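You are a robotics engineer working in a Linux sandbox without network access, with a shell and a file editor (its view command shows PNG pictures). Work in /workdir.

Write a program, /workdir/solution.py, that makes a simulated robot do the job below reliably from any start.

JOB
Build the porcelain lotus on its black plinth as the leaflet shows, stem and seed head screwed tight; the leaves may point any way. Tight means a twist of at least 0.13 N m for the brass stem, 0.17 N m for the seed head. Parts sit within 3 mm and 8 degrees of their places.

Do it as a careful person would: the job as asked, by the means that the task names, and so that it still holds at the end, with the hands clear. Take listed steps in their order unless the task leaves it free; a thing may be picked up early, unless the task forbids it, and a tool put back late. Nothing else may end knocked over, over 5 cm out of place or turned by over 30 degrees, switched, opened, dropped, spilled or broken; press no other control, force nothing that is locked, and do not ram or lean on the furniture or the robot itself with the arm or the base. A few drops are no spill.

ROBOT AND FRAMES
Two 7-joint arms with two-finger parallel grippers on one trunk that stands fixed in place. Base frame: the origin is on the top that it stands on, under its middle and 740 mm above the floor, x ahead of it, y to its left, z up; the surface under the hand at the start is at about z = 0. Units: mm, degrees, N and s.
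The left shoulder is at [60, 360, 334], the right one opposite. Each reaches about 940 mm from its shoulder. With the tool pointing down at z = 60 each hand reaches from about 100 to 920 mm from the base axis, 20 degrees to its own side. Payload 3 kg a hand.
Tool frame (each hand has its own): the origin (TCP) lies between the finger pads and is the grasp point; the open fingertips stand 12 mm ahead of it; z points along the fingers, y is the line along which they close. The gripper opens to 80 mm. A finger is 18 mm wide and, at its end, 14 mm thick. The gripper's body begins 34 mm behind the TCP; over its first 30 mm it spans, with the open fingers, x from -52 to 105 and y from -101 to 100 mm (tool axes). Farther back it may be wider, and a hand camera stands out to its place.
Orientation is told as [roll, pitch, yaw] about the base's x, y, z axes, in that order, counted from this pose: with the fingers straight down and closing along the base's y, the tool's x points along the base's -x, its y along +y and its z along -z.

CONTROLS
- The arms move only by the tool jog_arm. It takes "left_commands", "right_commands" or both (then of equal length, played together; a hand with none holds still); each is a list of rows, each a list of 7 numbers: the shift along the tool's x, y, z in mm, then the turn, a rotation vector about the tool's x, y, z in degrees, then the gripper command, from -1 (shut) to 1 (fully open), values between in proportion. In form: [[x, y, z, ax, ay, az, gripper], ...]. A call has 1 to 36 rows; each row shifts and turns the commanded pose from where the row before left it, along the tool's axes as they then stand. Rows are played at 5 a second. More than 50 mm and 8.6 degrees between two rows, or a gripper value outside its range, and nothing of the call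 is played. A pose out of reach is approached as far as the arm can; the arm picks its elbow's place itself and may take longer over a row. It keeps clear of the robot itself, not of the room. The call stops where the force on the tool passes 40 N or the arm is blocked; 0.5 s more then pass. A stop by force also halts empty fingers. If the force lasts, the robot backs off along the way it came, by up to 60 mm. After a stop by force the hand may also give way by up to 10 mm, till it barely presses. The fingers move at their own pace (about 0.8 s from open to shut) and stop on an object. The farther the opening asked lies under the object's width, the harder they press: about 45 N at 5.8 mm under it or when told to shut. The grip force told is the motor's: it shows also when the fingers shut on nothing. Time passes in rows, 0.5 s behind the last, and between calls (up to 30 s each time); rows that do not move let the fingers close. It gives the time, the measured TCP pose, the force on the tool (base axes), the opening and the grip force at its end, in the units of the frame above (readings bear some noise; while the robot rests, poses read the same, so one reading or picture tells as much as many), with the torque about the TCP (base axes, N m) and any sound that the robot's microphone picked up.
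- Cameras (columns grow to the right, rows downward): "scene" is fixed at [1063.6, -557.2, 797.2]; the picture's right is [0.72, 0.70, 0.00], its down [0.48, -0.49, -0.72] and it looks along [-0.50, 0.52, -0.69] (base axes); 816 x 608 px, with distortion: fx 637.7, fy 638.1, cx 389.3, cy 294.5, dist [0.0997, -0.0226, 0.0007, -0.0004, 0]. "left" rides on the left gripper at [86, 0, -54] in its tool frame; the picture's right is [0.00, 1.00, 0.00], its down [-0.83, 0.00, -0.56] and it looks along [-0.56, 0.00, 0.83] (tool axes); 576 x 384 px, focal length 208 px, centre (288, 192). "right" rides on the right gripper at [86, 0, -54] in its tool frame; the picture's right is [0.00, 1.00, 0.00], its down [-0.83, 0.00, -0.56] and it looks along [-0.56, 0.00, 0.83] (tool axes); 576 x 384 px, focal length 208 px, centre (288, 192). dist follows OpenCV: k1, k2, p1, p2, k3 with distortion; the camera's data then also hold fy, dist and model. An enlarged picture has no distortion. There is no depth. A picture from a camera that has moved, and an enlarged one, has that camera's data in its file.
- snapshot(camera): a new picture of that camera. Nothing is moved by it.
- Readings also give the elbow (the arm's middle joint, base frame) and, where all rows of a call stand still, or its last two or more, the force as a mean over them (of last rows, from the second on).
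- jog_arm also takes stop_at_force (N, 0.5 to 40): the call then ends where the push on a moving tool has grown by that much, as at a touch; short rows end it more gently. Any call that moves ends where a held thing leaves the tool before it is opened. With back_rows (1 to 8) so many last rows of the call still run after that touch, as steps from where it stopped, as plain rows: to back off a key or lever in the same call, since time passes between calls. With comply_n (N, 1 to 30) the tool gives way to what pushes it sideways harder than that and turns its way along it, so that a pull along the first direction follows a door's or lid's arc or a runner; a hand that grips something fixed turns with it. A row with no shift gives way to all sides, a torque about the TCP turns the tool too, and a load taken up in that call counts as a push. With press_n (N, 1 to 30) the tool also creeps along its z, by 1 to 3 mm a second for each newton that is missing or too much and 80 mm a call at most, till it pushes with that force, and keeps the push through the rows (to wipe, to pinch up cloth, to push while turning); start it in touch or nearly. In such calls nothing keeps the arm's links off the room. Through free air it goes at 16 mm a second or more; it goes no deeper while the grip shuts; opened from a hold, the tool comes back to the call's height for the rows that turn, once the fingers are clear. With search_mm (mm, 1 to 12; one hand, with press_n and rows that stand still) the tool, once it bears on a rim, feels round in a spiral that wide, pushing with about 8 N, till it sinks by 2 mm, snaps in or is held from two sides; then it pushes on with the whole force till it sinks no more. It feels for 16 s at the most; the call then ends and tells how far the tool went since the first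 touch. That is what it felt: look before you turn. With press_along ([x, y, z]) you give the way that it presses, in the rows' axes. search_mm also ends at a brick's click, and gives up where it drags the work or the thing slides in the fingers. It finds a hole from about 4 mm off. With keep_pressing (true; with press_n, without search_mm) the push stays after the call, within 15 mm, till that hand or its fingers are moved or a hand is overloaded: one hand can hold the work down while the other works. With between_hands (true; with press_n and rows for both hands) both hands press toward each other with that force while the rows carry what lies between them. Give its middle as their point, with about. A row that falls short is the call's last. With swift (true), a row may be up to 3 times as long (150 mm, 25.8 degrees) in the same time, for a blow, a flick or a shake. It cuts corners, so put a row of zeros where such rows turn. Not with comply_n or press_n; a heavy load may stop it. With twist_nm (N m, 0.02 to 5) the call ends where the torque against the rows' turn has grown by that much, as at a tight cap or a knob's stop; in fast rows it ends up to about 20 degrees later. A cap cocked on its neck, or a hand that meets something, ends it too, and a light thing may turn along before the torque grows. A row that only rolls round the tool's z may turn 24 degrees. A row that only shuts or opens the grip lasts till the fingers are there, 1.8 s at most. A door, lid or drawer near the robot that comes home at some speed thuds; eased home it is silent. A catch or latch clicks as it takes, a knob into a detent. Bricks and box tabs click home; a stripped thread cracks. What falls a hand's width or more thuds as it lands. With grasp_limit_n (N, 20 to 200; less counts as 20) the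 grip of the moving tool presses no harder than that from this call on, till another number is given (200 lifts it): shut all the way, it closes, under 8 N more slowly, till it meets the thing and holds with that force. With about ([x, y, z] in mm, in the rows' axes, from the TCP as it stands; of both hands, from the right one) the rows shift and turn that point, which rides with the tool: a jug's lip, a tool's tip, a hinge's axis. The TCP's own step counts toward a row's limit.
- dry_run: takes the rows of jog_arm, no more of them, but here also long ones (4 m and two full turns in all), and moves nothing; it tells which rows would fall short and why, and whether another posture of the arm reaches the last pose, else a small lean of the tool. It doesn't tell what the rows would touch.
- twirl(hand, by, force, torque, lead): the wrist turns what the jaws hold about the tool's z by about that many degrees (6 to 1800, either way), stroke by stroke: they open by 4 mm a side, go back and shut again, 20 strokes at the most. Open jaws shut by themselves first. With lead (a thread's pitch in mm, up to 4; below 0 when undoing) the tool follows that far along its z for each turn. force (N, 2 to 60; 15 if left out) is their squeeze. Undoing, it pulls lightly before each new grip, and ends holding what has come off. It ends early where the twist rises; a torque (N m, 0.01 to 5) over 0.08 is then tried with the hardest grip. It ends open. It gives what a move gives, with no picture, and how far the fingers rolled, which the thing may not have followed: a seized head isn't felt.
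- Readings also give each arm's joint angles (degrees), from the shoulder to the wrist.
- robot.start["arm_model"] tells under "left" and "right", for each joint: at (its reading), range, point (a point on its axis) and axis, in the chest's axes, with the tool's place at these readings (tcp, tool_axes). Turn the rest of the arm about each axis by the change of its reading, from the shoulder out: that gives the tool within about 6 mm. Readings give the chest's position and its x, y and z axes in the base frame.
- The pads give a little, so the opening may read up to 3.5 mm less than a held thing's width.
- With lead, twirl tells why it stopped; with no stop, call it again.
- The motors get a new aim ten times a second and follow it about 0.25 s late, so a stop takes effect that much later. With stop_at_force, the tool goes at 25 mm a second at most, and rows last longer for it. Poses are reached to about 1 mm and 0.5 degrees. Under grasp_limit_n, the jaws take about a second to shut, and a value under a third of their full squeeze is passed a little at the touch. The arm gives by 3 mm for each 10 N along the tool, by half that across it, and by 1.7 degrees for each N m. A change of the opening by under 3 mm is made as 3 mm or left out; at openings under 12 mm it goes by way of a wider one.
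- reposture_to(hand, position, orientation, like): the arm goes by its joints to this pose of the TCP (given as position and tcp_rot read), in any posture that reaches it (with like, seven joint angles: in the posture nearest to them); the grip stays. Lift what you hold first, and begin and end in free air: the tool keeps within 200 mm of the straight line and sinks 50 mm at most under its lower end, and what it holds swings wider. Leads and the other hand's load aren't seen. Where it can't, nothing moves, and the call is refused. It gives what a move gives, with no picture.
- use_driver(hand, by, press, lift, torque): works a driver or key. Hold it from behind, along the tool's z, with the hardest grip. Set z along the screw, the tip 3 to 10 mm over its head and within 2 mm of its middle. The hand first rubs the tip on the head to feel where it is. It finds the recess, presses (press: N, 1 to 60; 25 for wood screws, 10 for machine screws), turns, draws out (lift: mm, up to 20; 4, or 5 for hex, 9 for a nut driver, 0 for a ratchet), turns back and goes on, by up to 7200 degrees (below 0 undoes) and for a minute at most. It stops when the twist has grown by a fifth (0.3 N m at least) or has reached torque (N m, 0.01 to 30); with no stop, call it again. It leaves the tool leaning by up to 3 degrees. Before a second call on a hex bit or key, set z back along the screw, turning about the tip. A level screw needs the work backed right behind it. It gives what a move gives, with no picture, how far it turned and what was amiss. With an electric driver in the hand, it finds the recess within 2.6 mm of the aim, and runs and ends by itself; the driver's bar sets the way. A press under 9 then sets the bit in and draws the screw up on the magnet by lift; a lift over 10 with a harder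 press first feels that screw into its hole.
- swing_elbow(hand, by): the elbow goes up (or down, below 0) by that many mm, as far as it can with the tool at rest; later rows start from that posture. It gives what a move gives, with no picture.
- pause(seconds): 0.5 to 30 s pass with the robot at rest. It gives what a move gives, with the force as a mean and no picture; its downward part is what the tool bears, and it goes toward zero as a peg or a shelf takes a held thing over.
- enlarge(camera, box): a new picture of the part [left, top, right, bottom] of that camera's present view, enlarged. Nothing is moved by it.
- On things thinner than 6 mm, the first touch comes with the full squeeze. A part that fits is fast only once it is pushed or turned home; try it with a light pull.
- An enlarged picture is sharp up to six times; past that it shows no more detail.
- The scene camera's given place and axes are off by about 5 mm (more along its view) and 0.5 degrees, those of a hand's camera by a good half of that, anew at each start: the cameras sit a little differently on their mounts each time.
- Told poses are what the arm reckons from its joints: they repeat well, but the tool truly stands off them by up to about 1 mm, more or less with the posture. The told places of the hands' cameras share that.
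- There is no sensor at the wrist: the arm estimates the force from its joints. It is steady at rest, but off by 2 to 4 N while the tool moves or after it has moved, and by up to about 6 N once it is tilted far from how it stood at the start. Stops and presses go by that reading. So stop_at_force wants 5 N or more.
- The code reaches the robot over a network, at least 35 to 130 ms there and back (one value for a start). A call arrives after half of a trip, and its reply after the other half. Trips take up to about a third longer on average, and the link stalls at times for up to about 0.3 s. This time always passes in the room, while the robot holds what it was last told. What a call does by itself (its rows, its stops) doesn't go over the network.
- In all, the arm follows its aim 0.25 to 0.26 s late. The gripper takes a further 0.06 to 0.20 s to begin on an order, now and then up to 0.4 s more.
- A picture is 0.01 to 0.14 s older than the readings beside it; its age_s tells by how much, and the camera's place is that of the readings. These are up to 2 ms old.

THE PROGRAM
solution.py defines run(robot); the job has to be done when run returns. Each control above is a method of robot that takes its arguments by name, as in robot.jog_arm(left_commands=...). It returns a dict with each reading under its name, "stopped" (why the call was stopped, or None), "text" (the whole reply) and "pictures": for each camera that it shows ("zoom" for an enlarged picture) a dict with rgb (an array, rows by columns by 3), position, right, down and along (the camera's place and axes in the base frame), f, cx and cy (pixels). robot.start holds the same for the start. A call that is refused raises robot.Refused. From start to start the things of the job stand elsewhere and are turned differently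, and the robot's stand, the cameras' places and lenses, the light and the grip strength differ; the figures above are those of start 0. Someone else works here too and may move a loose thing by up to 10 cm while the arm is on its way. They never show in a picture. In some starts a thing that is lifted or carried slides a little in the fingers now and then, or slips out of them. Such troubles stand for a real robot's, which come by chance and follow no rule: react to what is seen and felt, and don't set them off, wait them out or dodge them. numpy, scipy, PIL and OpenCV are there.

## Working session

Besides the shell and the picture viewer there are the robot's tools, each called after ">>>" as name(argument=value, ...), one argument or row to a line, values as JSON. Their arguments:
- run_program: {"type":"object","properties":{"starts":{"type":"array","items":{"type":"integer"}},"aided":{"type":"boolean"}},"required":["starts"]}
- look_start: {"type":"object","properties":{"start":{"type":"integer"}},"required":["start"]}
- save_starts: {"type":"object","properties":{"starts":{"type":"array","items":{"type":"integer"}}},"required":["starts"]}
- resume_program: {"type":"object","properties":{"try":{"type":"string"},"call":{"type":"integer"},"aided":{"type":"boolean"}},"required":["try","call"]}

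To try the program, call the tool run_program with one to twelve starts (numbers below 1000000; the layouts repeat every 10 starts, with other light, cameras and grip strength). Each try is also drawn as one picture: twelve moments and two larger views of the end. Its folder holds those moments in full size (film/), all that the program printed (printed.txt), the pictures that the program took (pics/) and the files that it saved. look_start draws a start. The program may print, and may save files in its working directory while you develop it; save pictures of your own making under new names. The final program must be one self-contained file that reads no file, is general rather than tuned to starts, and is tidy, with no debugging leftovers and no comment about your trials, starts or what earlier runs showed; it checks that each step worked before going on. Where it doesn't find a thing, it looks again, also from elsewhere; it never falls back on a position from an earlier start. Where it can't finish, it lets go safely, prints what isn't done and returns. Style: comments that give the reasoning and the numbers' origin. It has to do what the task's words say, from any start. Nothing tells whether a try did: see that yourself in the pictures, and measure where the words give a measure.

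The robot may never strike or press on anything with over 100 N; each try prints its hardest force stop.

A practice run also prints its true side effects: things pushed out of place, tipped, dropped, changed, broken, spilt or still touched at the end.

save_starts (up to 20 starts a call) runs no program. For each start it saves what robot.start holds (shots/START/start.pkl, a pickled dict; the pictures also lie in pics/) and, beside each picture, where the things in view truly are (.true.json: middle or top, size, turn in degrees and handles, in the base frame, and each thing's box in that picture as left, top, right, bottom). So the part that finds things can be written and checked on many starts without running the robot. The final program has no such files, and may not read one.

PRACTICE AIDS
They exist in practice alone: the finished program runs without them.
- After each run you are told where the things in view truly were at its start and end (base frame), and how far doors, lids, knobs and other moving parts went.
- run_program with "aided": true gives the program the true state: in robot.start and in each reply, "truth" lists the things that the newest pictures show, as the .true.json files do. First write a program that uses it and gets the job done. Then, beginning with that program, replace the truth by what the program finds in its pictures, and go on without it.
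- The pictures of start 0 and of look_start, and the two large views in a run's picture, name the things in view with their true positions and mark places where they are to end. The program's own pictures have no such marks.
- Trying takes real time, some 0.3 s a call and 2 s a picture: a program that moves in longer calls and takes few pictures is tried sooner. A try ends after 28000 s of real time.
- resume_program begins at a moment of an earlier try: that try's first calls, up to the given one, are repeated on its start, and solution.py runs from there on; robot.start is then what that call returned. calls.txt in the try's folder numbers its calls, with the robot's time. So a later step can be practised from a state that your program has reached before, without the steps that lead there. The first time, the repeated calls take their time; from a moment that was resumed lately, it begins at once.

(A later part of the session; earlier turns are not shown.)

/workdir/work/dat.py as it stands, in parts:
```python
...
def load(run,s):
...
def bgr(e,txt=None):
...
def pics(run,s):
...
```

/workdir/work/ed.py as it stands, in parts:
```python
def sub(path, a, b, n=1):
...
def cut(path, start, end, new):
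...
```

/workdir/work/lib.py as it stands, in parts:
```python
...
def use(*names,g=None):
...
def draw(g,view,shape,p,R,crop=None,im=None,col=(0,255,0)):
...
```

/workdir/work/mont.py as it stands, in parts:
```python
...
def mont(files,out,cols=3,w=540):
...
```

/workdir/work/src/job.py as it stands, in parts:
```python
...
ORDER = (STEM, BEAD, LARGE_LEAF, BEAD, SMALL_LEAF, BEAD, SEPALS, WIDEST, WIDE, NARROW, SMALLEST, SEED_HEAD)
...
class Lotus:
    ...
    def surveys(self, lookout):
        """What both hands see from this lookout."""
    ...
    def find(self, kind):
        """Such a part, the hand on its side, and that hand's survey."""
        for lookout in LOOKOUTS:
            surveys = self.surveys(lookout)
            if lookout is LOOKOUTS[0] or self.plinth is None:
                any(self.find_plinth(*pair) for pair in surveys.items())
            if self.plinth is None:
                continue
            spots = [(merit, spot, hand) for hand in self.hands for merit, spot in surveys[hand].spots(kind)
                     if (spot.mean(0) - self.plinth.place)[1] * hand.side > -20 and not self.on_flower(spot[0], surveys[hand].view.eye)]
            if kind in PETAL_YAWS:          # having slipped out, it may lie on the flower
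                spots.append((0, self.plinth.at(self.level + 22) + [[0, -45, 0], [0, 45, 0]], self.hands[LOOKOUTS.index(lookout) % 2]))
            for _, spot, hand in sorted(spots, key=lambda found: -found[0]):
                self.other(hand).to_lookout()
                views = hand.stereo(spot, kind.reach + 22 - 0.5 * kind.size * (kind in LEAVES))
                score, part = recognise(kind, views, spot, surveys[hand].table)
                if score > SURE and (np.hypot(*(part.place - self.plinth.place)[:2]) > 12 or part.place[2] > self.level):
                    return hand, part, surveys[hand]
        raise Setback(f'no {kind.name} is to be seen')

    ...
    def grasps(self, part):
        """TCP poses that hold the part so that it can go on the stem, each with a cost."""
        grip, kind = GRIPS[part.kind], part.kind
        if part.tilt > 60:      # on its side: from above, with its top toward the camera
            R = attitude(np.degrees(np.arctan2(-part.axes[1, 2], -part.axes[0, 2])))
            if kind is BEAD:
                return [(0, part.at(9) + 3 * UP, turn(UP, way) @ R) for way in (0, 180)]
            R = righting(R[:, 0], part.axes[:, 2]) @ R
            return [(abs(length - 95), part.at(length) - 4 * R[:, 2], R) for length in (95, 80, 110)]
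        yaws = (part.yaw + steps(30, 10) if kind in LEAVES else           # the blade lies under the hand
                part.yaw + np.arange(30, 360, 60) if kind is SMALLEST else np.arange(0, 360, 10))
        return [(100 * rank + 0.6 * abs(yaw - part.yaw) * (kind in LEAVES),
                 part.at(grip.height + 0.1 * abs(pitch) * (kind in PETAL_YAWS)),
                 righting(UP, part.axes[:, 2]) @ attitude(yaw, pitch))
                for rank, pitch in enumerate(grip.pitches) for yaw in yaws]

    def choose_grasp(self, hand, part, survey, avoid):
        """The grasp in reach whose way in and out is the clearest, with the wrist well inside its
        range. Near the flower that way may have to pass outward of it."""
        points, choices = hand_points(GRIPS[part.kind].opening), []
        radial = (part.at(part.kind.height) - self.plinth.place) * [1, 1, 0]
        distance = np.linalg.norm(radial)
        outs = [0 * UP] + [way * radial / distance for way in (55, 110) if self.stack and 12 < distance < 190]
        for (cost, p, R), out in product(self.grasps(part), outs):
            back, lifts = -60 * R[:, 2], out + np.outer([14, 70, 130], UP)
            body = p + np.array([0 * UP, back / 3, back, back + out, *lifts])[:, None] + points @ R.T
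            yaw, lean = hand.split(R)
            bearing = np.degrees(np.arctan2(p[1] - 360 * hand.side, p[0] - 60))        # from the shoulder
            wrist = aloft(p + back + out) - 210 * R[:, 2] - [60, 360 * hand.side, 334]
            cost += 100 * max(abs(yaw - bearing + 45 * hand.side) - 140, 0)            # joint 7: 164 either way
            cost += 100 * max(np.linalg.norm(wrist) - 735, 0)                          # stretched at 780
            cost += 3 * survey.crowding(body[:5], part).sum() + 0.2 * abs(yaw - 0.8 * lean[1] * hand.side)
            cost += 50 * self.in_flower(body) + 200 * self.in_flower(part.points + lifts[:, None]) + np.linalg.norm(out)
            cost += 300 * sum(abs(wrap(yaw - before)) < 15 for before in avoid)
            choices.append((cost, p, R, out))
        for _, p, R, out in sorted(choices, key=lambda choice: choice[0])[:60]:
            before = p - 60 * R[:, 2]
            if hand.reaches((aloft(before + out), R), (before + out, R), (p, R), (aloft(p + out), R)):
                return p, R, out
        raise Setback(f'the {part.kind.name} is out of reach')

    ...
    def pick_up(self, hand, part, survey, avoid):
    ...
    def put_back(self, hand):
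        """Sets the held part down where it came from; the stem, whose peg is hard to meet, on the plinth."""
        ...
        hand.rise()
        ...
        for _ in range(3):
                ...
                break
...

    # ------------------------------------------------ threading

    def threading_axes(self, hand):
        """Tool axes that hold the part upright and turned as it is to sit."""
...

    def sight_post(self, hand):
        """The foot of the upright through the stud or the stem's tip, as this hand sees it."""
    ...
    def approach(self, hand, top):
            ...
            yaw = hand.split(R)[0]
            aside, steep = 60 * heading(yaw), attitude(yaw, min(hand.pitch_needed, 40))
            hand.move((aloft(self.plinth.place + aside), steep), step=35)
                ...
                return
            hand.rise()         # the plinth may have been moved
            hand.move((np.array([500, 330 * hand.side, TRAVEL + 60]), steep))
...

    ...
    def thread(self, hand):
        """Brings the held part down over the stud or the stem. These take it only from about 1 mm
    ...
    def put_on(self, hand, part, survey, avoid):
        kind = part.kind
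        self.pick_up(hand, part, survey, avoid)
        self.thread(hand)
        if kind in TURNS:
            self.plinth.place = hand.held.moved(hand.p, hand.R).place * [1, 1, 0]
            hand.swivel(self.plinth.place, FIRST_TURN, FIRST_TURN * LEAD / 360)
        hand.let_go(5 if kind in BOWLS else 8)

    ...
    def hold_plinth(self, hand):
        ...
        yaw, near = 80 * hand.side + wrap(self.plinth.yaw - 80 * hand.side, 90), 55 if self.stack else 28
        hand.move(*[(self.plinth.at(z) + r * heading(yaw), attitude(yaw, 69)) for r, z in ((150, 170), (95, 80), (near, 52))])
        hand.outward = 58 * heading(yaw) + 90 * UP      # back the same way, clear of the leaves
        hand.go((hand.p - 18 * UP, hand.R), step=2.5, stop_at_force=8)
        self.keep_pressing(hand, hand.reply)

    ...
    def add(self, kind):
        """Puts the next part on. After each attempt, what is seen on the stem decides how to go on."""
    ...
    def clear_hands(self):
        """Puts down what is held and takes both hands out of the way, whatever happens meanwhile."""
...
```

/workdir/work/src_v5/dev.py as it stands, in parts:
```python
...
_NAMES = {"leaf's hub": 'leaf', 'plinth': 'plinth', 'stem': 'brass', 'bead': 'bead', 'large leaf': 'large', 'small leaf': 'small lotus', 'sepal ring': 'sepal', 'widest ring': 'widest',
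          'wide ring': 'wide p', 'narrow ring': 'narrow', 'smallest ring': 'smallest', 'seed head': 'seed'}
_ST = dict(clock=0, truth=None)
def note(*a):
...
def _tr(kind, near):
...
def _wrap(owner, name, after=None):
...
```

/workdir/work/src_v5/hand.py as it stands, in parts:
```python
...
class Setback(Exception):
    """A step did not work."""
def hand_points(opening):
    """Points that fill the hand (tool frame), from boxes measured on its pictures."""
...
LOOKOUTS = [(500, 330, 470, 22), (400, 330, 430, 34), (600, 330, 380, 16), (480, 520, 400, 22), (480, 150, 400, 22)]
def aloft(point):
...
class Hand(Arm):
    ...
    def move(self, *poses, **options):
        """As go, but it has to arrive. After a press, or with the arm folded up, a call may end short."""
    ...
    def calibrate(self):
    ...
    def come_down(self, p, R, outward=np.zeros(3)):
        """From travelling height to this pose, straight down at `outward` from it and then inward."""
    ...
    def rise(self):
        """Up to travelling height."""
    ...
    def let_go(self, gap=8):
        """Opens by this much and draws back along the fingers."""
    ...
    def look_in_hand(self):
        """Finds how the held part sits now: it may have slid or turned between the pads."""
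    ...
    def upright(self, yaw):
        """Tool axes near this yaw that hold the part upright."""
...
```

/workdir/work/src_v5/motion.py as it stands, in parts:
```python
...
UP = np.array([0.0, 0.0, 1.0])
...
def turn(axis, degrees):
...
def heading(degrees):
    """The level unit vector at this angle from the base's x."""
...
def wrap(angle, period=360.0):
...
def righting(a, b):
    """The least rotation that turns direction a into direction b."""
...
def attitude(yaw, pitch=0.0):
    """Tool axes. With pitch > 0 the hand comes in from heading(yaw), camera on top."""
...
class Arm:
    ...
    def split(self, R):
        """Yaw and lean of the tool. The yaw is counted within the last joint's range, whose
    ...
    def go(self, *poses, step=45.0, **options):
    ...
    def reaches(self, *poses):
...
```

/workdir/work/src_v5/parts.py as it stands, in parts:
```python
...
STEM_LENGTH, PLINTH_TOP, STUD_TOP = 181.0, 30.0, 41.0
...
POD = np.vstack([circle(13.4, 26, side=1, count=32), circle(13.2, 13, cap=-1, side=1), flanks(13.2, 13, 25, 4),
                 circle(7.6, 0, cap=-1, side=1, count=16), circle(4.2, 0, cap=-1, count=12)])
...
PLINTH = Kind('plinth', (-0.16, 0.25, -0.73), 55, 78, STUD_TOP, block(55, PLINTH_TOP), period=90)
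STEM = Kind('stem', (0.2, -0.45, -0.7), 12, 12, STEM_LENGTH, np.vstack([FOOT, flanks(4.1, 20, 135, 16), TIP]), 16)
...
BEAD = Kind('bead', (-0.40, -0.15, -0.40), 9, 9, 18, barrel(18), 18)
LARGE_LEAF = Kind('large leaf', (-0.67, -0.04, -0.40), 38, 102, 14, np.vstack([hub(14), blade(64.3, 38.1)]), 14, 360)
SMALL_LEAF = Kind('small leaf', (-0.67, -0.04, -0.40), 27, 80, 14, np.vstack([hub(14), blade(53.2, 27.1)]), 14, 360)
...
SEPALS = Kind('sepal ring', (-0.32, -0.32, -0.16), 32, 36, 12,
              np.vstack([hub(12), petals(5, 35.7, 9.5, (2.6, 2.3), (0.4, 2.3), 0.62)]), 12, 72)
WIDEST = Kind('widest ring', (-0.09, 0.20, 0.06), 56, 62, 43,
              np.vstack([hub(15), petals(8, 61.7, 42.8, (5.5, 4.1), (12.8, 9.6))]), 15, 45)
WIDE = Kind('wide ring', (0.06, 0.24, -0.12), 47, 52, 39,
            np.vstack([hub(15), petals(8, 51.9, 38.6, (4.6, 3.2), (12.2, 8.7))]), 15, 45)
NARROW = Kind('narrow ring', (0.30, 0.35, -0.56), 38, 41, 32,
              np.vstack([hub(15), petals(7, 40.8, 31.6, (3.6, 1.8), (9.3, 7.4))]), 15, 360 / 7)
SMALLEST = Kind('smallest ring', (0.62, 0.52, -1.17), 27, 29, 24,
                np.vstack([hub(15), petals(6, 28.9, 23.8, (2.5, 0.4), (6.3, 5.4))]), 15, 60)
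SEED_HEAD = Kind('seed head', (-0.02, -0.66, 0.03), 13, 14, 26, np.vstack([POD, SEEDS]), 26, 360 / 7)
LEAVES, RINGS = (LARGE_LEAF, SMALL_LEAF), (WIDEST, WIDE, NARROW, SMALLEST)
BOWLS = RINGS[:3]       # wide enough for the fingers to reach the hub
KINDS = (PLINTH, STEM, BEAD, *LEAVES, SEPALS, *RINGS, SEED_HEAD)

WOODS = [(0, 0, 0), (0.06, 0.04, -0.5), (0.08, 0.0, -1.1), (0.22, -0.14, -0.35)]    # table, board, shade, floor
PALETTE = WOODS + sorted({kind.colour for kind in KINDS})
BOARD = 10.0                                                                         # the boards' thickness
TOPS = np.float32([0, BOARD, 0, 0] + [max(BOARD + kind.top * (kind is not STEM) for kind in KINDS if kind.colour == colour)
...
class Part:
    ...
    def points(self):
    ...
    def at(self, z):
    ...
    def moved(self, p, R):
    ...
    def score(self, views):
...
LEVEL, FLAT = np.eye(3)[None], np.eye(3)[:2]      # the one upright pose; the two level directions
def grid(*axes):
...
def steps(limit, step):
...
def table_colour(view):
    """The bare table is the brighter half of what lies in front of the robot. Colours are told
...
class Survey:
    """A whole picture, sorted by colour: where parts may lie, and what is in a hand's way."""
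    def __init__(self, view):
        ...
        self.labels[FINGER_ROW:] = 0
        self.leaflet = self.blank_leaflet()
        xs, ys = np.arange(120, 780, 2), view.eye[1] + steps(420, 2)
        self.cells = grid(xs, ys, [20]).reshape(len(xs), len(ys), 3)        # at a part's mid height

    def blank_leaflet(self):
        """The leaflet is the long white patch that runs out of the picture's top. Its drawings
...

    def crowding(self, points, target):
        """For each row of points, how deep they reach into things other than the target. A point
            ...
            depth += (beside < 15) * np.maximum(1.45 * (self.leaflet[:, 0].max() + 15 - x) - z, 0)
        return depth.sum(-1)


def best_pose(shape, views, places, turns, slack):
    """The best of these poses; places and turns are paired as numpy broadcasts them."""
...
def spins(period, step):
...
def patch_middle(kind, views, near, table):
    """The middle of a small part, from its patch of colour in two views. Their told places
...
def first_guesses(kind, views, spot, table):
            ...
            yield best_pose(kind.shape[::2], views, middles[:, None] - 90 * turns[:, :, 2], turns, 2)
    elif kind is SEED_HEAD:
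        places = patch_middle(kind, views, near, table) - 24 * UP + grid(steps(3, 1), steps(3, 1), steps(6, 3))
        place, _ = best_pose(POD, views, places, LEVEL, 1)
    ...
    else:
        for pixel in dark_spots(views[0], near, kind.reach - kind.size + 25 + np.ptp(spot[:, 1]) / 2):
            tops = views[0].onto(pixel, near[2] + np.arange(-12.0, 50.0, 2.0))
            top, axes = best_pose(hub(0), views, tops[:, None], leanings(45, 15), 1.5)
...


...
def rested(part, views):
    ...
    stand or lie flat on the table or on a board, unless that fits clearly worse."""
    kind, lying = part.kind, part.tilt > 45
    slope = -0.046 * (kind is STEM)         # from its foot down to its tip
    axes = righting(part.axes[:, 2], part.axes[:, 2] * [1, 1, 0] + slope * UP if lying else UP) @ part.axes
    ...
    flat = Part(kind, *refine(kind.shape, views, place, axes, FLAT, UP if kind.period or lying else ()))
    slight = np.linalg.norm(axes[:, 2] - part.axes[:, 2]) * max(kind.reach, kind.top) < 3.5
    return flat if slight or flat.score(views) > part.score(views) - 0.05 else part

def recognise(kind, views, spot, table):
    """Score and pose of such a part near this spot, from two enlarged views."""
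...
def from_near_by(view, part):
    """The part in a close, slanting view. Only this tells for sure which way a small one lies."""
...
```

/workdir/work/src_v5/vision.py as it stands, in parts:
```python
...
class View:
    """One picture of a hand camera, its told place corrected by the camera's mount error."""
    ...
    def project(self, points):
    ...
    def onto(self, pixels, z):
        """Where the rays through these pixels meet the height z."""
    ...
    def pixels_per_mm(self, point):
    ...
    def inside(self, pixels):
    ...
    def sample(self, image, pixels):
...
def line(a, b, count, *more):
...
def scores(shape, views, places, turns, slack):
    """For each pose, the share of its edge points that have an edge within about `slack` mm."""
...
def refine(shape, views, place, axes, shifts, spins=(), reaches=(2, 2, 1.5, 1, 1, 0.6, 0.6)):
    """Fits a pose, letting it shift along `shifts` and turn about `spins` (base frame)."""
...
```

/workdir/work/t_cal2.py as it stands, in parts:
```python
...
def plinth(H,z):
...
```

```bash
cd /workdir/work; python3 - <<'E'
from lib import *
use('motion','vision','parts')
out=[]
for s,key in ((1001,'widest'),(1006,'widest'),(1002,'narrow'),(1004,'narrow'),(1000,'seed'),(1002,'seed'),(1003,'seed'),(1006,'seed'),(1007,'seed')):
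    P=pics(21,s); best=[]
    for e in P:
        T=[t for t in e['truth'] or [] if key in t['name'] and t['tilt']>60]
        if not T: continue
        v=View(e['pic'],e['mount']); c=np.array(T[0]['centre']); px=v.project(c)
        if v.inside(px[None])[0] and 60<px[0]<520 and 40<px[1]<340: best.append((v.pixels_per_mm(c),e['n'],px,T[0]))
    best.sort(key=lambda b:-b[0])
    print(s,key,[(round(b[0],1),b[1]) for b in best[:6]],best[0][3]['centre'],best[0][3]['tilt'])
    for b in best[:1]+best[len(best)//3:len(best)//3+1]*(key!='seed'):
        h=int(b[0]*(75 if key=='widest' else 55 if key=='narrow' else 28))
        im=cv2.resize(cv2.getRectSubPix(bgr(P[b[1]]),(2*h,2*h),tuple(map(float,b[2]))),(384,384),interpolation=cv2.INTER_CUBIC); cv2.putText(im,f'{s} {b[1]}',(4,18),0,.6,(0,255,255),1); out.append(im)
mont(out,'a.png',5,300)
E
```

```text
1001 widest [(np.float64(2.9), 300), (np.float64(2.6), 206), (np.float64(2.5), 315), (np.float64(2.5), 316), (np.float64(2.5), 237), (np.float64(2.5), 197)] [577.0, 98.0, 21.0] 178
1006 widest [(np.float64(2.3), 108), (np.float64(2.3), 124), (np.float64(2.3), 130), (np.float64(2.3), 131), (np.float64(2.3), 137), (np.float64(2.2), 109)] [579.0, 120.0, 21.0] 179
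1002 narrow [(np.float64(3.0), 219), (np.float64(3.0), 189), (np.float64(3.0), 188), (np.float64(3.0), 220), (np.float64(3.0), 225), (np.float64(3.0), 226)] [631.0, 145.0, 15.0] 178
1004 narrow [(np.float64(3.1), 176), (np.float64(3.1), 166), (np.float64(3.1), 183), (np.float64(3.1), 191), (np.float64(3.1), 177), (np.float64(3.1), 167)] [651.0, 301.0, 24.0] 176
1000 seed [(np.float64(3.8), 421), (np.float64(3.8), 418), (np.float64(3.8), 417), (np.float64(3.8), 409), (np.float64(3.8), 416), (np.float64(3.8), 425)] [621.0, 86.0, 13.0] 90
1002 seed [(np.float64(3.7), 289), (np.float64(3.7), 295), (np.float64(3.7), 296), (np.float64(3.7), 297), (np.float64(3.7), 279), (np.float64(3.7), 287)] [496.0, 136.0, 12.0] 71
1003 seed [(np.float64(3.8), 288), (np.float64(3.8), 278), (np.float64(3.8), 277), (np.float64(3.8), 294), (np.float64(3.8), 289), (np.float64(3.8), 283)] [646.0, 238.0, 22.0] 71
1006 seed [(np.float64(8.8), 280), (np.float64(8.8), 271), (np.float64(8.4), 262), (np.float64(8.4), 289), (np.float64(8.3), 253), (np.float64(8.2), 307)] [413.0, 272.0, 23.0] 180
1007 seed [(np.float64(8.8), 225), (np.float64(8.7), 257), (np.float64(8.4), 210), (np.float64(8.3), 272), (np.float64(8.2), 234), (np.float64(8.2), 281)] [661.0, 139.0, 13.0] 180
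```

View /workdir/work/a.png

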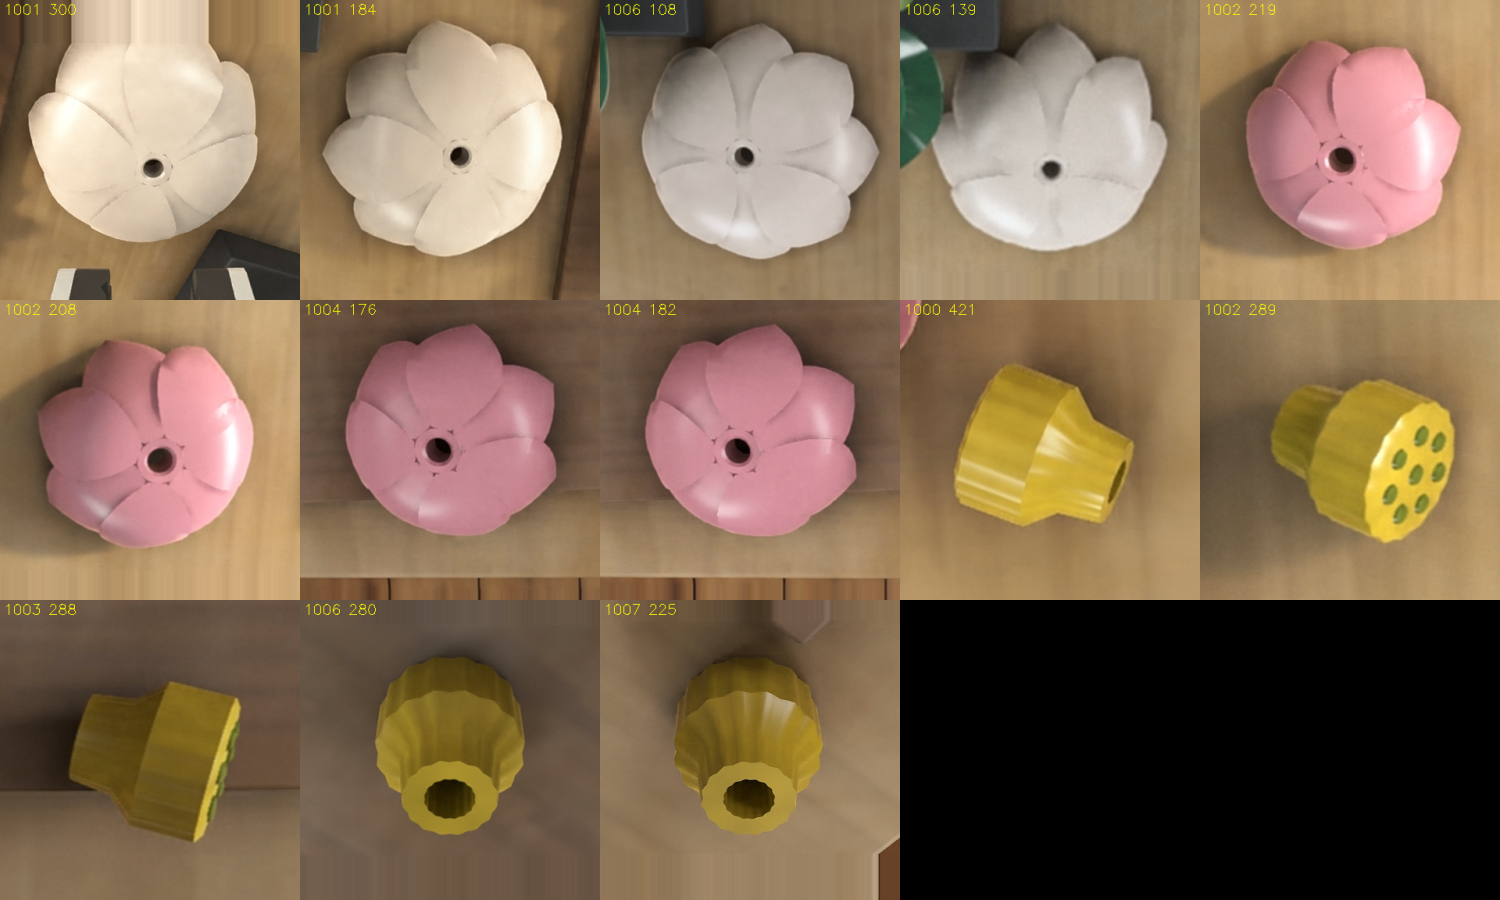

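```bash
cd /workdir/work; cat > st_slide.py <<'E'
import sys,glob,re
from dat import *
from scipy.spatial.transform import Rotation
np.set_printoptions(suppress=True, precision=1, linewidth=220)
D=np.diag([-1.,1,-1]); KEY={'stem':'brass','large leaf':'large','small leaf':'small lotus','wide ring':'wide p','smallest ring':'smallest','bead':'bead'}
tot={}
for d in sorted(glob.glob('../runs/0*_start*/log.pkl')):
    run,s=map(int,re.search(r'(\d+)_start(\d+)',d).groups())
    if run<int(sys.argv[1]): continue
    L=pickle.load(open(d,'rb')); truth=None; ref=None; out=[]
    for e in L:
        if e['tag']=='pic':
            if e['ctx'].endswith('line_up'): truth=e['truth']; step=e['step']
            if e['ctx'].endswith('look_in_hand') and ref is not None:
                T=[t for t in e['truth'] if key in t['name']]
                if not T: continue
                t=min(T,key=lambda t:np.linalg.norm(np.array(t['centre'])-e['p']))
                rel=e['R'].T@(np.array(t['centre'])-e['p']); dd=rel-ref; ref=rel
                if np.linalg.norm(dd)>2.6: out.append(f"{step[1]} {e['clock']-t0:.0f}s {dd}")
        elif e['tag']=='jog' and e['ctx']=='pick_up' and e['rows'][0][6]<-.99 and not np.any(np.array(e['rows'])[:,:6]) and truth:
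            h=e['hand']; p=np.array(e['r'][h+'_position']); R=Rotation.from_euler('xyz',e['r'][h+'_tcp_rot'],degrees=True).as_matrix()@D
            key=KEY.get(step[1],step[1].split()[0]); T=[t for t in truth if key in t['name']]
            if not T: ref=None; continue
            t=min(T,key=lambda t:np.linalg.norm(np.array(t['centre'])-p)); ref=R.T@(np.array(t['centre'])-p); t0=e['clock']
    print(run,s,' | '.join(out)[:260])
E
python3 st_slide.py 19
```

```text
19 40 widest ring 8s [-5.6  0.2  8.1] | widest ring 9s [0.9 0.5 5.1]
19 41 
19 42 
19 43 
19 44 
19 46 
19 47 
19 48 widest ring 6s [ 0.5 -0.1  5.2] | widest ring 9s [-1.9 -0.8 81.2]
20 50 
20 51 large leaf 122s [ 2.5 -1.  -2.4]
20 52 
20 53 
20 54 
20 55 small leaf 87s [ 2.2  0.3 -2.1]
20 56 sepal ring 6s [0.5 0.2 4.2]
20 57 
20 58 
20 59 large leaf 6s [-3.  -0.3  6.2]
21 1000 large leaf 6s [-1.7  0.4  2.2]
21 1001 large leaf 6s [-1.5  1.   3.3]
21 1002 
21 1003 
21 1004 
21 1005 widest ring 5s [-3.1  0.9 -0.2]
21 1006 
21 1007 
21 68 
21 69 
22 70 
22 71 
22 72 
22 73 
22 74 
22 75 
22 76 
22 77 large leaf 6s [-2.8 -1.   2.8]
22 78 
22 79 
```

```bash
cd /workdir/work; cat ed.py; cat t_find.py; grep -h "stem board\|petal board" ../shots/0/*.true.json 2>/dev/null | head -3; python3 - <<'E'
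from dat import *
P=pics(22,78); print([t for t in P[65]['truth'] if 'board' in t['name']], [t for t in P[3]['truth'] if 'board' in t['name']])
E
```

```text
def sub(path, a, b, n=1):
    path='/workdir/work/src/'+path+'.py' if '.' not in path else path
    s=open(path).read()
    assert s.count(a)>=1, (path, a[:60])
    assert n==0 or s.count(a)==1, ('ambiguous', path, a[:60])
    open(path,'w').write(s.replace(a,b))
def cut(path, start, end, new):
    path='/workdir/work/src/'+path+'.py'
    s=open(path).read(); a=s.index(start); b=s.index(end,a) if end else len(s)
    open(path,'w').write(s[:a]+new+s[b:])
from lib import *
import time
use('motion','vision','parts')
cal=pickle.load(open('cal.pkl','rb'))
NAMES={'plinth':PLINTH,'brass':STEM,'bead':BEAD,'large':LARGE_LEAF,'small lotus':SMALL_LEAF,'sepal':SEPALS,'widest':WIDEST,'wide p':WIDE,'narrow':NARROW,'smallest':SMALLEST,'seed':SEED_HEAD}
OFF={LARGE_LEAF:46.5,SMALL_LEAF:35.5,NARROW:2,SEPALS:3.1}
def kind_of(n): return next((k for s,k in NAMES.items() if s in n),None)
a=np.column_stack([[0,1,0],[-.8271,0,-.5621],[-.5621,0,.8271]])
from collections import defaultdict
E=defaultdict(list); TM=defaultdict(list); ims=[]; CE=[]; WR=defaultdict(list)
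for s in range(20,30):
    L=load(14,s); M={}; TB={}; SV={}
    for h in('left','right'):
        e=next(e for e in L if e['hand']==h and e['tag']=='fingers'); c=e['pic']; R=np.column_stack([c['right'],c['down'],c['along']])@a.T
        t=time.time(); M[h],sc=mount_error(c,c['position']-R@[86.3,0,-54.5],R,80); TM['cal'].append(time.time()-t); CE.append(np.r_[M[h]-cal[s,h][:6],sc])
        e=next(e for e in L if e['hand']==h and e['tag']=='survey'); v=View(e['pic'],M[h]); TB[h]=table_colour(v); t=time.time(); SV[h]=Survey(v); 0 and print(s,h,'leaflet',None if SV[h].leaflet is None else (SV[h].leaflet[:,0].max().round(),SV[h].leaflet[:,1].min().round(),SV[h].leaflet[:,1].max().round()),end=';'); TM['survey'].append(time.time()-t)
        for k in KINDS:
            if k is not PLINTH and (k in (STEM,BEAD,*LEAVES,SEPALS))!=(h=='right'): continue
            T=[np.array(t['centre'])+(17.8*heading(t['yaw']) if k in LEAVES else 0) for t in e['truth'] if kind_of(t['name']) is k]; t=time.time(); sp=SV[h].spots(k); TM['spots'].append(time.time()-t)
            d=[int(min([np.hypot(*(p[0]-q)[:2]) for q in T],default=999)) for _,p in sp]
            if sum(x<22 for x in d[:len(T)])<len(T): print('spots',s,h,k.name,len(T),d)
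            E['extra '+k.name].append(len(sp)-len(T))
    for i,e in enumerate(L):
        if not e['tag'].startswith('A '): continue
        h=e['hand']; k=kind_of(e['tag']); V=[View(x['pic'],M[h]) for x in L[i:i+2]]; c=(V[0].eye+V[1].eye)/2+[50,0,0]
        t=min([t for t in L[i-1]['truth'] if kind_of(t['name']) is k],key=lambda t:np.hypot(*(t['centre']-c)[:2]))
        near=np.array([*t['centre'][:2],20])+[4,-5,0]+(17.8*heading(t['yaw']) if k in LEAVES else 0); t0=time.time(); sc,P=recognise(k,V,np.array([near,near+180*UP] if k is STEM else [near]),TB[h]); TM[k.name].append(time.time()-t0)
        if P is None: print('MISS',s,k.name); continue
        err=np.r_[P.at(k.top/2)+heading(t['yaw'])*OFF.get(k,0)-t['centre'],wrap(P.yaw-t['yaw'],k.period) if k.period else 0,P.tilt-t['tilt'],sc]; E[k.name].append(err)
        if abs(err[:3]).max()>2.5 or abs(err[3:5]).max()>3.5 or t['tilt']>80: print(s,k.name,t['tilt'],err.round(2)); ims+=[draw(globals(),v,k.shape,P.place,P.axes,crop=2.4) for v in V]
        for k2 in KINDS:
            if k2 not in (k,PLINTH) and s%3==0:
                n2=P.at(10) if k2 is BEAD else near
                WR[k2.name].append((round(recognise(k2,V,np.array([n2,n2+180*UP] if k2 is STEM else [n2]),TB[h])[0],2),k.name))
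print('cal',np.mean(CE,0).round(2),np.std(CE,0).round(2),np.min(CE,0)[-1])
for n,v in E.items():
    if n.startswith('extra'): print(n,max(v),end='; ')
print()
for n,v in E.items():
    if not n.startswith('extra'): v=np.array(v); print(f'{n:14s}',len(v),'mean',v.mean(0).round(2),'max',abs(v).max(0)[:5].round(1),'min sc',v[:,5].min().round(2),'wrong',[(float(a),b) for a,b in sorted(WR[n])[-1:]])
print({k:round(max(v),2) for k,v in TM.items()})
if ims: mont(ims[:18],'a.png',6,280)
[{'name': 'stem board', 'centre': [495.0, -300.0, 10.0], 'size': [240.0, 320.0, 20.0], 'yaw': 90.0, 'tilt': 0, 'foot_top_z': [0.0, 20.0]}, {'name': 'petal board', 'centre': [508.0, 288.0, 5.0], 'size': [240.0, 320.0, 10.0], 'yaw': 92.0, 'tilt': 0, 'foot_top_z': [0.0, 10.0]}] [{'name': 'petal board', 'centre': [508.0, 288.0, 5.0], 'size': [240.0, 320.0, 10.0], 'yaw': 92.0, 'tilt': 0, 'foot_top_z': [0.0, 10.0]}, {'name': 'stem board', 'centre': [495.0, -300.0, 10.0], 'size': [240.0, 320.0, 20.0], 'yaw': 90.0, 'tilt': 0, 'foot_top_z': [0.0, 20.0]}]
```

```bash
cd /workdir/work; cat > e8.py <<'E'
from ed import *
# --- resting poses
sub('parts','''KINDS = (PLINTH, STEM, BEAD, *LEAVES, SEPALS, *RINGS, SEED_HEAD)
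''','''KINDS = (PLINTH, STEM, BEAD, *LEAVES, SEPALS, *RINGS, SEED_HEAD)
# The ways a part can rest: its tilt, and the height of its origin over what it rests on.
RESTS = {kind: [(0, 0)] for kind in KINDS} | {STEM: [(0, 0), (92.6, 12)], BEAD: [(0, 0), (90, 9)],
                                              SEED_HEAD: [(0, 0), (71, 7.2), (90, 13.4), (180, 27)]}
''')
cut('parts','''    elif kind is SEED_HEAD:
        places = patch_middle''','''    else:
        for pixel in dark_spots''','''    elif kind in (BEAD, SEED_HEAD):
        middle = patch_middle(kind, views, near, table) * [1, 1, 0]
        for tilt, lift in RESTS[kind]:
            turns = spins(360 * (tilt % 180 > 0), 7.5) @ turn([0, 1, 0], tilt)
            places = middle + grid(steps(3, 1), steps(3, 1), [lift, BOARD + lift])[:, None]
            place, axes = best_pose(POD if kind is SEED_HEAD else kind.shape, views,
                                    places - 0.55 * kind.top * turns[:, :, 2] * [1, 1, 0], turns, 1)
            yield best_pose(kind.shape, views, place, axes @ spins(kind.period, 5), 1)
''')
cut('parts','''    kind, lying = part.kind, part.tilt > 45
''','''    slight = np.linalg''','''    kind, axis = part.kind, part.axes[:, 2]
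    tilt, lift = min(RESTS[kind], key=lambda rest: abs(rest[0] - part.tilt))
    axes = righting(axis, turn(heading(np.degrees(np.arctan2(axis[1], axis[0])) + 90), tilt) @ UP) @ part.axes
    place = part.at(kind.height) - kind.height * axes[:, 2]
    for z in np.array([0, BOARD, PLINTH_TOP]) + lift:
        if abs(place[2] - z) < 4.5:
            place[2] = z
    flat = Part(kind, *refine(kind.shape, views, place, axes, FLAT, UP if kind.period or tilt else ()))
''')
# --- board edges
sub('parts','''        self.leaflet = self.blank_leaflet()
''','''        self.leaflet, self.edges = self.blank_leaflet(), []
''')
sub('parts','''    def crowding(self, points, target):''','''    def note_edges(self, views, part):
        """A board may have the table's colour, but enlarged views show its straight edges."""
        middle, turns = part.at(part.kind.height / 2) * [1, 1, 0], spins(360, 3)
        places = (middle + np.arange(10, 32.0)[:, None, None] * turns[:, :, 0]).reshape(-1, 3)
        turns = np.tile(turns, (22, 1, 1))
        merits = scores(line([0, -30, BOARD], [0, 30, BOARD], 24), views, places, turns, 1)
        self.edges = [(places[i], turns[i, :, 0]) for i in np.argsort(-merits)[:6] if merits[i] > 0.4]

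    def crowding(self, points, target):''')
sub('parts','''        return depth.sum(-1)
''','''        for place, outward in self.edges:
            depth += ((points - place) @ outward > -2) * np.maximum(BOARD + 3 - points[..., 2], 0)
        return depth.sum(-1)
''')
sub('job','''                    return hand, part, surveys[hand]
''','''                    surveys[hand].note_edges(views, part)
                    return hand, part, surveys[hand]
''')
sub('job',"sum(abs(wrap(yaw - before)) < 15 for","sum(abs(wrap(yaw - before)) < 25 for")
sub('job',"((150, 170), (95, 80), (near, 52))","((150, 170), (95, 80), (near, 49))")
sub('job',"hand.go((hand.p - 18 * UP, hand.R), step=2.5, stop_at_force=8)","hand.go((hand.p - 14 * UP, hand.R), step=1.4, stop_at_force=8)")
E
python3 e8.py; cat > t_edge.py <<'E'
from lib import *
import sys,re
use('motion','vision','parts')
np.set_printoptions(suppress=True, precision=2, linewidth=220)
rows=[]
for d in sorted(glob.glob('../runs/02[012]_start*/log.pkl')):
    run,s=map(int,re.search(r'(\d+)_start(\d+)',d).groups())
    P=[e for e in pickle.load(open(d,'rb')) if e['tag']=='pic']; seen=set()
    for i,e in enumerate(P[:-2]):
        if e['ctx']=='find' and P[i+1]['ctx']=='find' and e['step'][1] in('bead','small leaf','seed head') and P[i+2]['ctx'].endswith('line_up'):
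            for x in P[i:i+2]: x['pic']['rgb']=cv2.imdecode(x['pic']['png'],1)
            V=[View(x['pic'],x['mount']) for x in P[i:i+2]]
            key={'bead':'bead','small leaf':'small lotus','seed head':'seed'}[e['step'][1]]
            T=[t for t in P[i+1]['truth'] if key in t['name']]; c0=V[0].onto([288,192],15)
            if not T: continue
            t=min(T,key=lambda t:np.hypot(*(t['centre']-c0)[:2])); c=np.array(t['centre'])
            if key=='small lotus': c=c-35.5*heading(t['yaw'])
            if (c[0]//5,c[1]//5) in seen: continue
            seen.add((c[0]//5,c[1]//5))
            dist=99
            for b in [b for b in P[3]['truth']+P[2]['truth']+P[i]['truth'] if 'board' in b['name']]:
                q=abs(turn(UP,-b['yaw'])@(c-b['centre']))[:2]-np.array(b['size'][:2])/2; dd=np.linalg.norm(np.maximum(q,0))+min(q.max(),0); dist=min(dist,dd,key=abs)
            middle,turns=c*[1,1,0],spins(360,3)
            places=(middle+np.arange(10,32.0)[:,None,None]*turns[:,:,0]).reshape(-1,3); turns=np.tile(turns,(22,1,1))
            m=scores(line([0,-30,BOARD],[0,30,BOARD],24),V,places,turns,1); k=m.argmax()
            rows.append((run,s,key,c,round(dist),round(712-c[0]),round(m[k],2),10+k//120,(k%120)*3))
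near=[r for r in rows if abs(r[4])<32 or r[5]<32]
for r in near: 
    if r[3][2]<14: print(*r)
print('on board near edge',sorted(float(r[6]) for r in near if r[3][2]>=14))
print('far',len(rows)-len(near),[(r[1],r[2],float(r[6])) for r in sorted([r for r in rows if not(abs(r[4])<32 or r[5]<32)],key=lambda r:-r[6])[:12]])
E
python3 t_edge.py
```

```text
20 50 bead [ 699. -288.    9.] 41 13 0.42 10 6
20 53 bead [ 587. -439.    9.] 19 125 0.64 20 90
20 57 bead [ 403. -445.    9.] 25 309 0.63 25 90
20 58 bead [ 423. -434.    9.] 14 289 0.69 14 90
20 58 bead [ 672. -370.    9.] 17 40 0.52 16 177
20 59 bead [ 699. -323.    9.] 44 13 0.34 10 249
21 1000 bead [ 699. -288.    9.] 41 13 0.41 10 6
21 1003 bead [ 587. -439.    9.] 19 125 0.7 20 90
21 1007 bead [ 403. -445.    9.] 25 309 0.57 24 93
21 68 bead [ 424. -434.    9.] 14 288 0.68 14 90
21 68 bead [ 672. -370.    9.] 17 40 0.5 16 180
21 69 bead [ 699. -323.    9.] 44 13 0.38 11 90
22 70 bead [ 699. -288.    9.] 41 13 0.63 10 0
22 73 bead [ 587. -439.    9.] 19 125 0.64 19 93
22 77 bead [ 403. -445.    9.] 25 309 0.6 24 90
22 78 bead [ 424. -434.    9.] 14 288 0.7 14 90
22 78 bead [ 672. -370.    9.] 17 40 0.53 16 180
22 79 bead [ 699. -323.    9.] 44 13 0.36 10 90
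on board near edge [0.45, 0.54, 0.54, 0.55, 0.6, 0.63, 0.66, 0.67, 0.68, 0.69, 0.7, 0.71, 0.71, 0.74, 0.77]
far 105 [(51, 'seed', 0.4), (57, 'small lotus', 0.4), (55, 'small lotus', 0.39), (75, 'small lotus', 0.39), (53, 'small lotus', 0.38), (56, 'small lotus', 0.38), (1003, 'bead', 0.38), (1003, 'small lotus', 0.38), (73, 'small lotus', 0.38), (76, 'small lotus', 0.38), (78, 'small lotus', 0.38), (54, 'small lotus', 0.37)]
```

```bash
cd /workdir/work; cat > e9.py <<'E'
from ed import *
sub('parts',"if merits[i] > 0.4]","if merits[i] > 0.45]      # grain: 0.4")
cut('job','''        if part.tilt > 60:      # on its side''','''        yaws = (part.yaw + steps(30, 10)''','''        facing = np.degrees(np.arctan2(-part.axes[1, 2], -part.axes[0, 2]))     # the yaw at which its top is toward the camera
        if kind is SEED_HEAD and part.tilt > 135:       # to be tipped over, with the camera swinging past the flower
            return [(abs(heading(yaw) @ (part.place - self.plinth.place)), part.at(10.5), attitude(yaw, 45)) for yaw in range(0, 360, 10)]
        if kind is SEED_HEAD and part.tilt > 60:        # leaning so that the hand clears the petals once it is upright
            return [(0, part.at(22) + 3 * UP, R) for R in (attitude(facing, 68 - part.tilt), attitude(facing + 180, 40))]
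        if kind is BEAD and part.tilt > 60:
            return [(0, part.at(9) + 3 * UP, attitude(facing + way)) for way in (0, 180)]
        if kind is STEM and part.tilt > 60:
            R = righting(-heading(facing), part.axes[:, 2]) @ attitude(facing)
            return [(abs(length - 95), part.at(length) - 4 * R[:, 2], R) for length in (95, 80, 110)]
''')
sub('job','''        self.pick_up(hand, part, survey, avoid)
        self.thread(hand)
''','''        self.pick_up(hand, part, survey, avoid)
        if kind is SEED_HEAD and part.tilt > 135:
            self.tip_over(hand)
        self.thread(hand)
''')
sub('job','''    # ------------------------------------------------ threading
''','''    def tip_over(self, hand):
        """The hand cannot turn a part right over above the table, so it lays it on its side first."""
        p, R, out = hand.source
        hand.come_down(p + 3 * UP, R @ turn([0, 1, 0], -70), out)
        hand.let_go(14)
        raise Setback('the seed head lay upside down')

    # ------------------------------------------------ threading
''')
cut('job','''            aside, steep = 60 * heading(yaw)''','''            hand.rise()         # the plinth may''','''            aside, steep = self.plinth.place + 60 * heading(yaw), attitude(yaw, np.clip(hand.pitch_needed, 0, 40))
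            over = top + 12 + 12 * (hand.held.kind is STEM)         # which may have slid a long way
            hand.move((aloft(aside), steep), (aside + over * UP - R @ hand.held.place, steep), step=35)
            post = self.sight_post(hand)
            if post is not None:
                self.plinth.place = post
                hand.look_in_hand()
                R = self.threading_axes(hand)
                hand.move((post + (top + 12) * UP - R @ hand.held.place, R))
                return
''')
E
python3 e9.py; cat > t_head2.py <<'E'
from lib import *
import sys,re
use('motion','vision','parts')
np.set_printoptions(suppress=True, precision=1, linewidth=220)
ims=[]
for run,s in [(21,k) for k in (1000,1002,1003,1006,1007,68)]+[(22,k) for k in range(70,80)]:
    P=[e for e in pickle.load(open(f'../runs/{run:03d}_start{s}/log.pkl','rb')) if e['tag']=='pic']; n=0
    for i,e in enumerate(P[:-2]):
        if e['ctx']=='find' and P[i+1]['ctx']=='find' and P[i-1]['ctx']!='find' and e['step'][1]=='seed head':
            sv=[x for x in P[:i] if x['ctx'].endswith('survey') and x['hand']==e['hand']][-1]
            for x in P[i:i+3]+[sv]: x['pic']['rgb']=cv2.imdecode(x['pic']['png'],1)
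            V=[View(x['pic'],x['mount']) for x in P[i:i+2]]; T=[t for t in P[i+1]['truth'] if 'seed' in t['name']]
            if not T: continue
            t=T[0]; c=np.array(t['centre'])
            if np.hypot(*(V[0].onto([288,192],15)-c)[:2])>30 or (s>999 and t['tilt']<30): continue
            n+=1
            if n>3: break
            t0=time.time(); sc,p=recognise(SEED_HEAD,V,np.array([[c[0]+3,c[1]-3,20]]),table_colour(View(sv['pic'],sv['mount'])))
            print(s,e['n'],t['tilt'],round(sc,2),p and (p.at(13)-c,round(p.tilt)),round(time.time()-t0,1),end=' ')
            if p and P[i+2]['ctx'].endswith('line_up'):
                v=View(P[i+2]['pic'],e['mount']); q=from_near_by(v,p); print('near',round(q.score([v]),2),q.at(13)-c,end='')
            print()
            if p and s>999 and n==1: ims+=[draw(globals(),v,p.kind.shape,p.place,p.axes,crop=1.6) for v in V]
mont(ims,'a.png',5,280)
E
python3 t_head2.py
```

```text
1000 409 90 0.47 (array([0.4, 0.9, 0.4]), 90) 0.8 
1000 415 90 0.45 (array([0.5, 1.1, 0.4]), 90) 0.7 
1000 421 90 0.45 (array([0.9, 0.8, 0.4]), 90) 0.7 
1002 278 71 0.66 (array([-0.1,  0.8, -0.6]), 71) 0.7 
1002 282 71 0.69 (array([-0.3,  0.7, -0.6]), 71) 0.7 
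1002 286 71 0.66 (array([-0.1,  0.7, -0.6]), 71) 0.7 
1003 277 71 0.72 (array([ 0.2, -1.2, -0.6]), 71) 0.7 
1003 283 71 0.73 (array([ 0.2, -1.3, -0.6]), 71) 0.7 
1003 287 71 0.71 (array([ 0.5, -1.1, -0.6]), 71) 0.6 
1006 250 180 0.7 (array([0.7, 1.2, 1. ]), 180) 0.7 
1006 259 180 0.69 (array([0.8, 1.2, 1. ]), 180) 0.7 
1006 268 180 0.69 (array([0.7, 1.1, 1. ]), 180) 0.7 
1007 207 180 0.63 (array([ 0.2, -1.4,  1. ]), 180) 0.7 
1007 216 180 0.59 (array([-0. , -1.4,  1. ]), 180) 0.7 
1007 222 180 0.6 (array([ 0.1, -1.4,  1. ]), 180) 0.7 
68 130 0 0.71 (array([-1. ,  0.9,  0. ]), 0) 0.7 
70 127 0 0.74 (array([-0.7,  0.7,  0. ]), 0) 0.7 
71 136 0 0.75 (array([-0.3, -0.2,  0. ]), 0) 0.7 
72 127 0 0.76 (array([-1.5,  0. ,  0. ]), 0) 0.7 
73 136 0 0.78 (array([ 0.7, -0.4,  0. ]), 0) 0.6 
74 135 0 0.78 (array([ 0.5, -0.6, -0. ]), 0) 0.6 
75 127 0 0.75 (array([1.1, 0.7, 0. ]), 0) 0.7 
76 135 0 0.77 (array([ 0.6, -0.2, -0. ]), 0) 0.7 
77 137 0 0.73 (array([ 1.2, -0.1,  0. ]), 0) 0.7 
79 127 0 0.76 (array([1.5, 0.6, 0. ]), 0) 0.7 
```

```bash
cd /workdir/work; cat > src/x_shuf.py <<'E'

# ---- shuffle test: parts are put down anywhere and have to be found and picked again
import os as _os, random as _random
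_START = int(_os.getcwd().rsplit('start', 1)[-1]) if 'start' in _os.getcwd() else -1
if 2000 <= _START < 3000:
    _ST['cap'] = 1500
    _rng, _SEEN, _ONLY = _random.Random(_START), {}, [None]
    _wrap(Hand, 'survey', lambda r, h: _SEEN.__setitem__(h.name, _ST['truth']))
    _spots = Survey.spots
    def _spots2(s, kind):
        found = _spots(s, kind)
        return [f for f in found if np.hypot(*(f[1][0] - _ONLY[0])[:2]) < 30] if kind is BEAD and _ONLY[0] is not None else found
    Survey.spots = _spots2
    def _things(): return [t for T in _SEEN.values() for t in T]
    def _target(s, hand, kind):
        boards = [t for t in _things() if 'board' in t['name'] and t['centre'][1] * hand.side > 0]
        for _ in range(400):
            c = np.array([_rng.uniform(215, 700 - 0.5 * kind.size * (kind.size > 15)), s.plinth.place[1] + hand.side * _rng.uniform(120, 470), 0])
            if boards and _rng.random() < 0.55:
                b = boards[0]; half = np.array(b['size']) / 2; q = np.array([_rng.uniform(-1, 1), _rng.uniform(-1, 1), 0]) * half; k = _rng.randrange(2)
                q[k] = _rng.choice([-1, 1]) * (half[k] + _rng.uniform(-6, 18)); c = (b['centre'] + turn(UP, b['yaw']) @ q) * [1, 1, 0]
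            if c[0] > 700 - kind.size * 0.5 or (c[0] < 300 + kind.size and abs(c[1] - s.plinth.place[1]) < 160 + kind.size): continue
            if np.hypot(*(c - s.plinth.place)[:2]) < 90 + kind.size: continue
            yaw = _rng.uniform(-180, 180); hub_ = c - (kind.reach - kind.size) * heading(yaw) * (kind in LEAVES)
            ok = True
            for t in _things():
                if any(w in t['name'] for w in ('board', 'leaflet', 'plinth', 'brass')) or np.hypot(*(t['centre'] - hand.source[0])[:2]) < (55 if kind in LEAVES else 20) and _NAMES[kind.name] in t['name']: continue
                r = max(t['size'][:2]) / 2
                if np.hypot(*(t['centre'] - c)[:2]) < r + kind.size + 18 or np.hypot(*(t['centre'] - hub_)[:2]) < r + 40: ok = False
            if not ok or np.hypot(*(c - [395, s.plinth.place[1] - 220, 0])[:2]) < kind.reach + 12: continue
            if hand.pitch_needed > 55 or hand.pitch_needed < -25:
                R = turn(UP, yaw) @ hand.source[1]; p = hub_ + (hand.source[0][2] % 10 + 22) * UP
            else:
                R = hand.upright(yaw if kind in LEAVES else _rng.uniform(-40, 40) if abs(hand.pitch_needed) > 10 else yaw)
                if kind in (BEAD, SEED_HEAD) and _rng.random() < 0.35: R = turn(heading(_rng.uniform(0, 360)), 9) @ R @ turn([0, 1, 0], -45 if hand.pitch_needed > 20 else 45); hub_ = hub_ + _rng.uniform(6, 25) * UP
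                p = hub_ + 11 * UP - R @ hand.held.place
            y = hand.split(R)[0]; bearing = np.degrees(np.arctan2(p[1] - 360 * hand.side, p[0] - 60))
            if abs(y - bearing + 45 * hand.side) > 135: continue
            if (p + hand_points(20) @ R.T)[:, 0].min() < 300 and abs(p[1] - s.plinth.place[1]) < 290: continue
            if hand.reaches((aloft(p), R), (p, R)): return p, R, c
    def _cycle(s, kind, where):
        avoid, log = [], []
        _ONLY[0] = where if kind is BEAD else None
        for attempt in range(5):
            try:
                if kind is BEAD and where is not None:
                    s.surveys(LOOKOUTS[0]); T = [t for t in _things() if 'bead' in t['name']]
                    _ONLY[0] = np.array(min(T, key=lambda t: np.hypot(*(t['centre'] - where)[:2]))['centre'])
                hand, part, survey = s.find(kind)
                if not log: log.append(_tr(kind, part.place) + f' est tilt {part.tilt:.0f}')
                s.pick_up(hand, part, survey, avoid)
                if kind is SEED_HEAD and part.tilt > 135: s.tip_over(hand)
                hand.look_in_hand()
                T = [t for t in _ST['truth'] if _NAMES[kind.name] in t['name']]; est = hand.held.moved(hand.p, hand.R)
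                t = min(T, key=lambda t: np.linalg.norm(t['centre'] - hand.p))
                log.append(f"OK pitch {hand.pitch_needed:.0f} dtilt {est.tilt - t['tilt']:.0f} err {(est.at(kind.top / 2) + heading(t['yaw']) * {LARGE_LEAF: 46.5, SMALL_LEAF: 35.5, NARROW: 2, SEPALS: 3.1}.get(kind, 0) - t['centre']).round(1)}")
                if kind is SEED_HEAD and part.tilt > 60:
                    real = s.stack; s.stack = real + [Part(k, s.plinth.at(-100), np.eye(3)) for k in ORDER[1:-1]]
                    try:
                        s.thread(hand); log.append('threaded')
                    finally:
                        s.stack = real
                    hand.move((hand.p + 30 * UP, hand.R)); hand.rise()
                target = _target(s, hand, kind)
                note('CYCLE', kind.name, attempt, ' | '.join(log))
                if target is None:
                    s.put_back(hand); return where
                p, R, c = target
                try:
                    hand.come_down(p + 25 * UP, R); hand.go((p, R), stop_at_force=7); hand.let_go(6)
                except Setback as e:
                    note('  placing:', e); s.clear_hands()
                return c
            except Setback as e:
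                if not log: log.append(_tr(kind, where if where is not None else 0 * UP) or str([(t['centre'], t['tilt']) for t in _things() if _NAMES[kind.name] in t['name']]))
                log.append(str(e).replace(kind.name, '')[:34]); s.clear_hands()
                if 'to be seen' in str(e): break
        note('CYCLE', kind.name, 'FAILED', ' | '.join(log)); return False
    def _build(s):
        for hand in s.hands: hand.calibrate()
        _ST['step'] = (0, 'stem'); s.put_on(*s.find(STEM), []); s.stack.append(Part(STEM, s.plinth.at(35), np.eye(3)))
        kinds = [SEED_HEAD, BEAD] + _rng.sample([LARGE_LEAF, SMALL_LEAF, SEPALS, WIDEST, WIDE, NARROW, SMALLEST], 3); where = {}
        for n in range(30):
            kinds = [k for k in kinds if where.get(k) is not False]
            if not kinds or _ST['clock'] > 950: break
            kind = kinds[n % len(kinds)]; _ST['step'] = (n, kind.name); note('==', n, kind.name)
            where[kind] = _cycle(s, kind, where.get(kind))
    Lotus.build = _build
E
sed -i 's/np.arange(10, 32.0)\[:, None, None\] \* turns\[:, :, 0\]).reshape(-1, 3)$/np.arange(11, 33.0)[:, None, None] * turns[:, :, 0]).reshape(-1, 3)/' src/parts.py; ./build.sh x_shuf.py
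```

```text
1590 ../../solution.py
```

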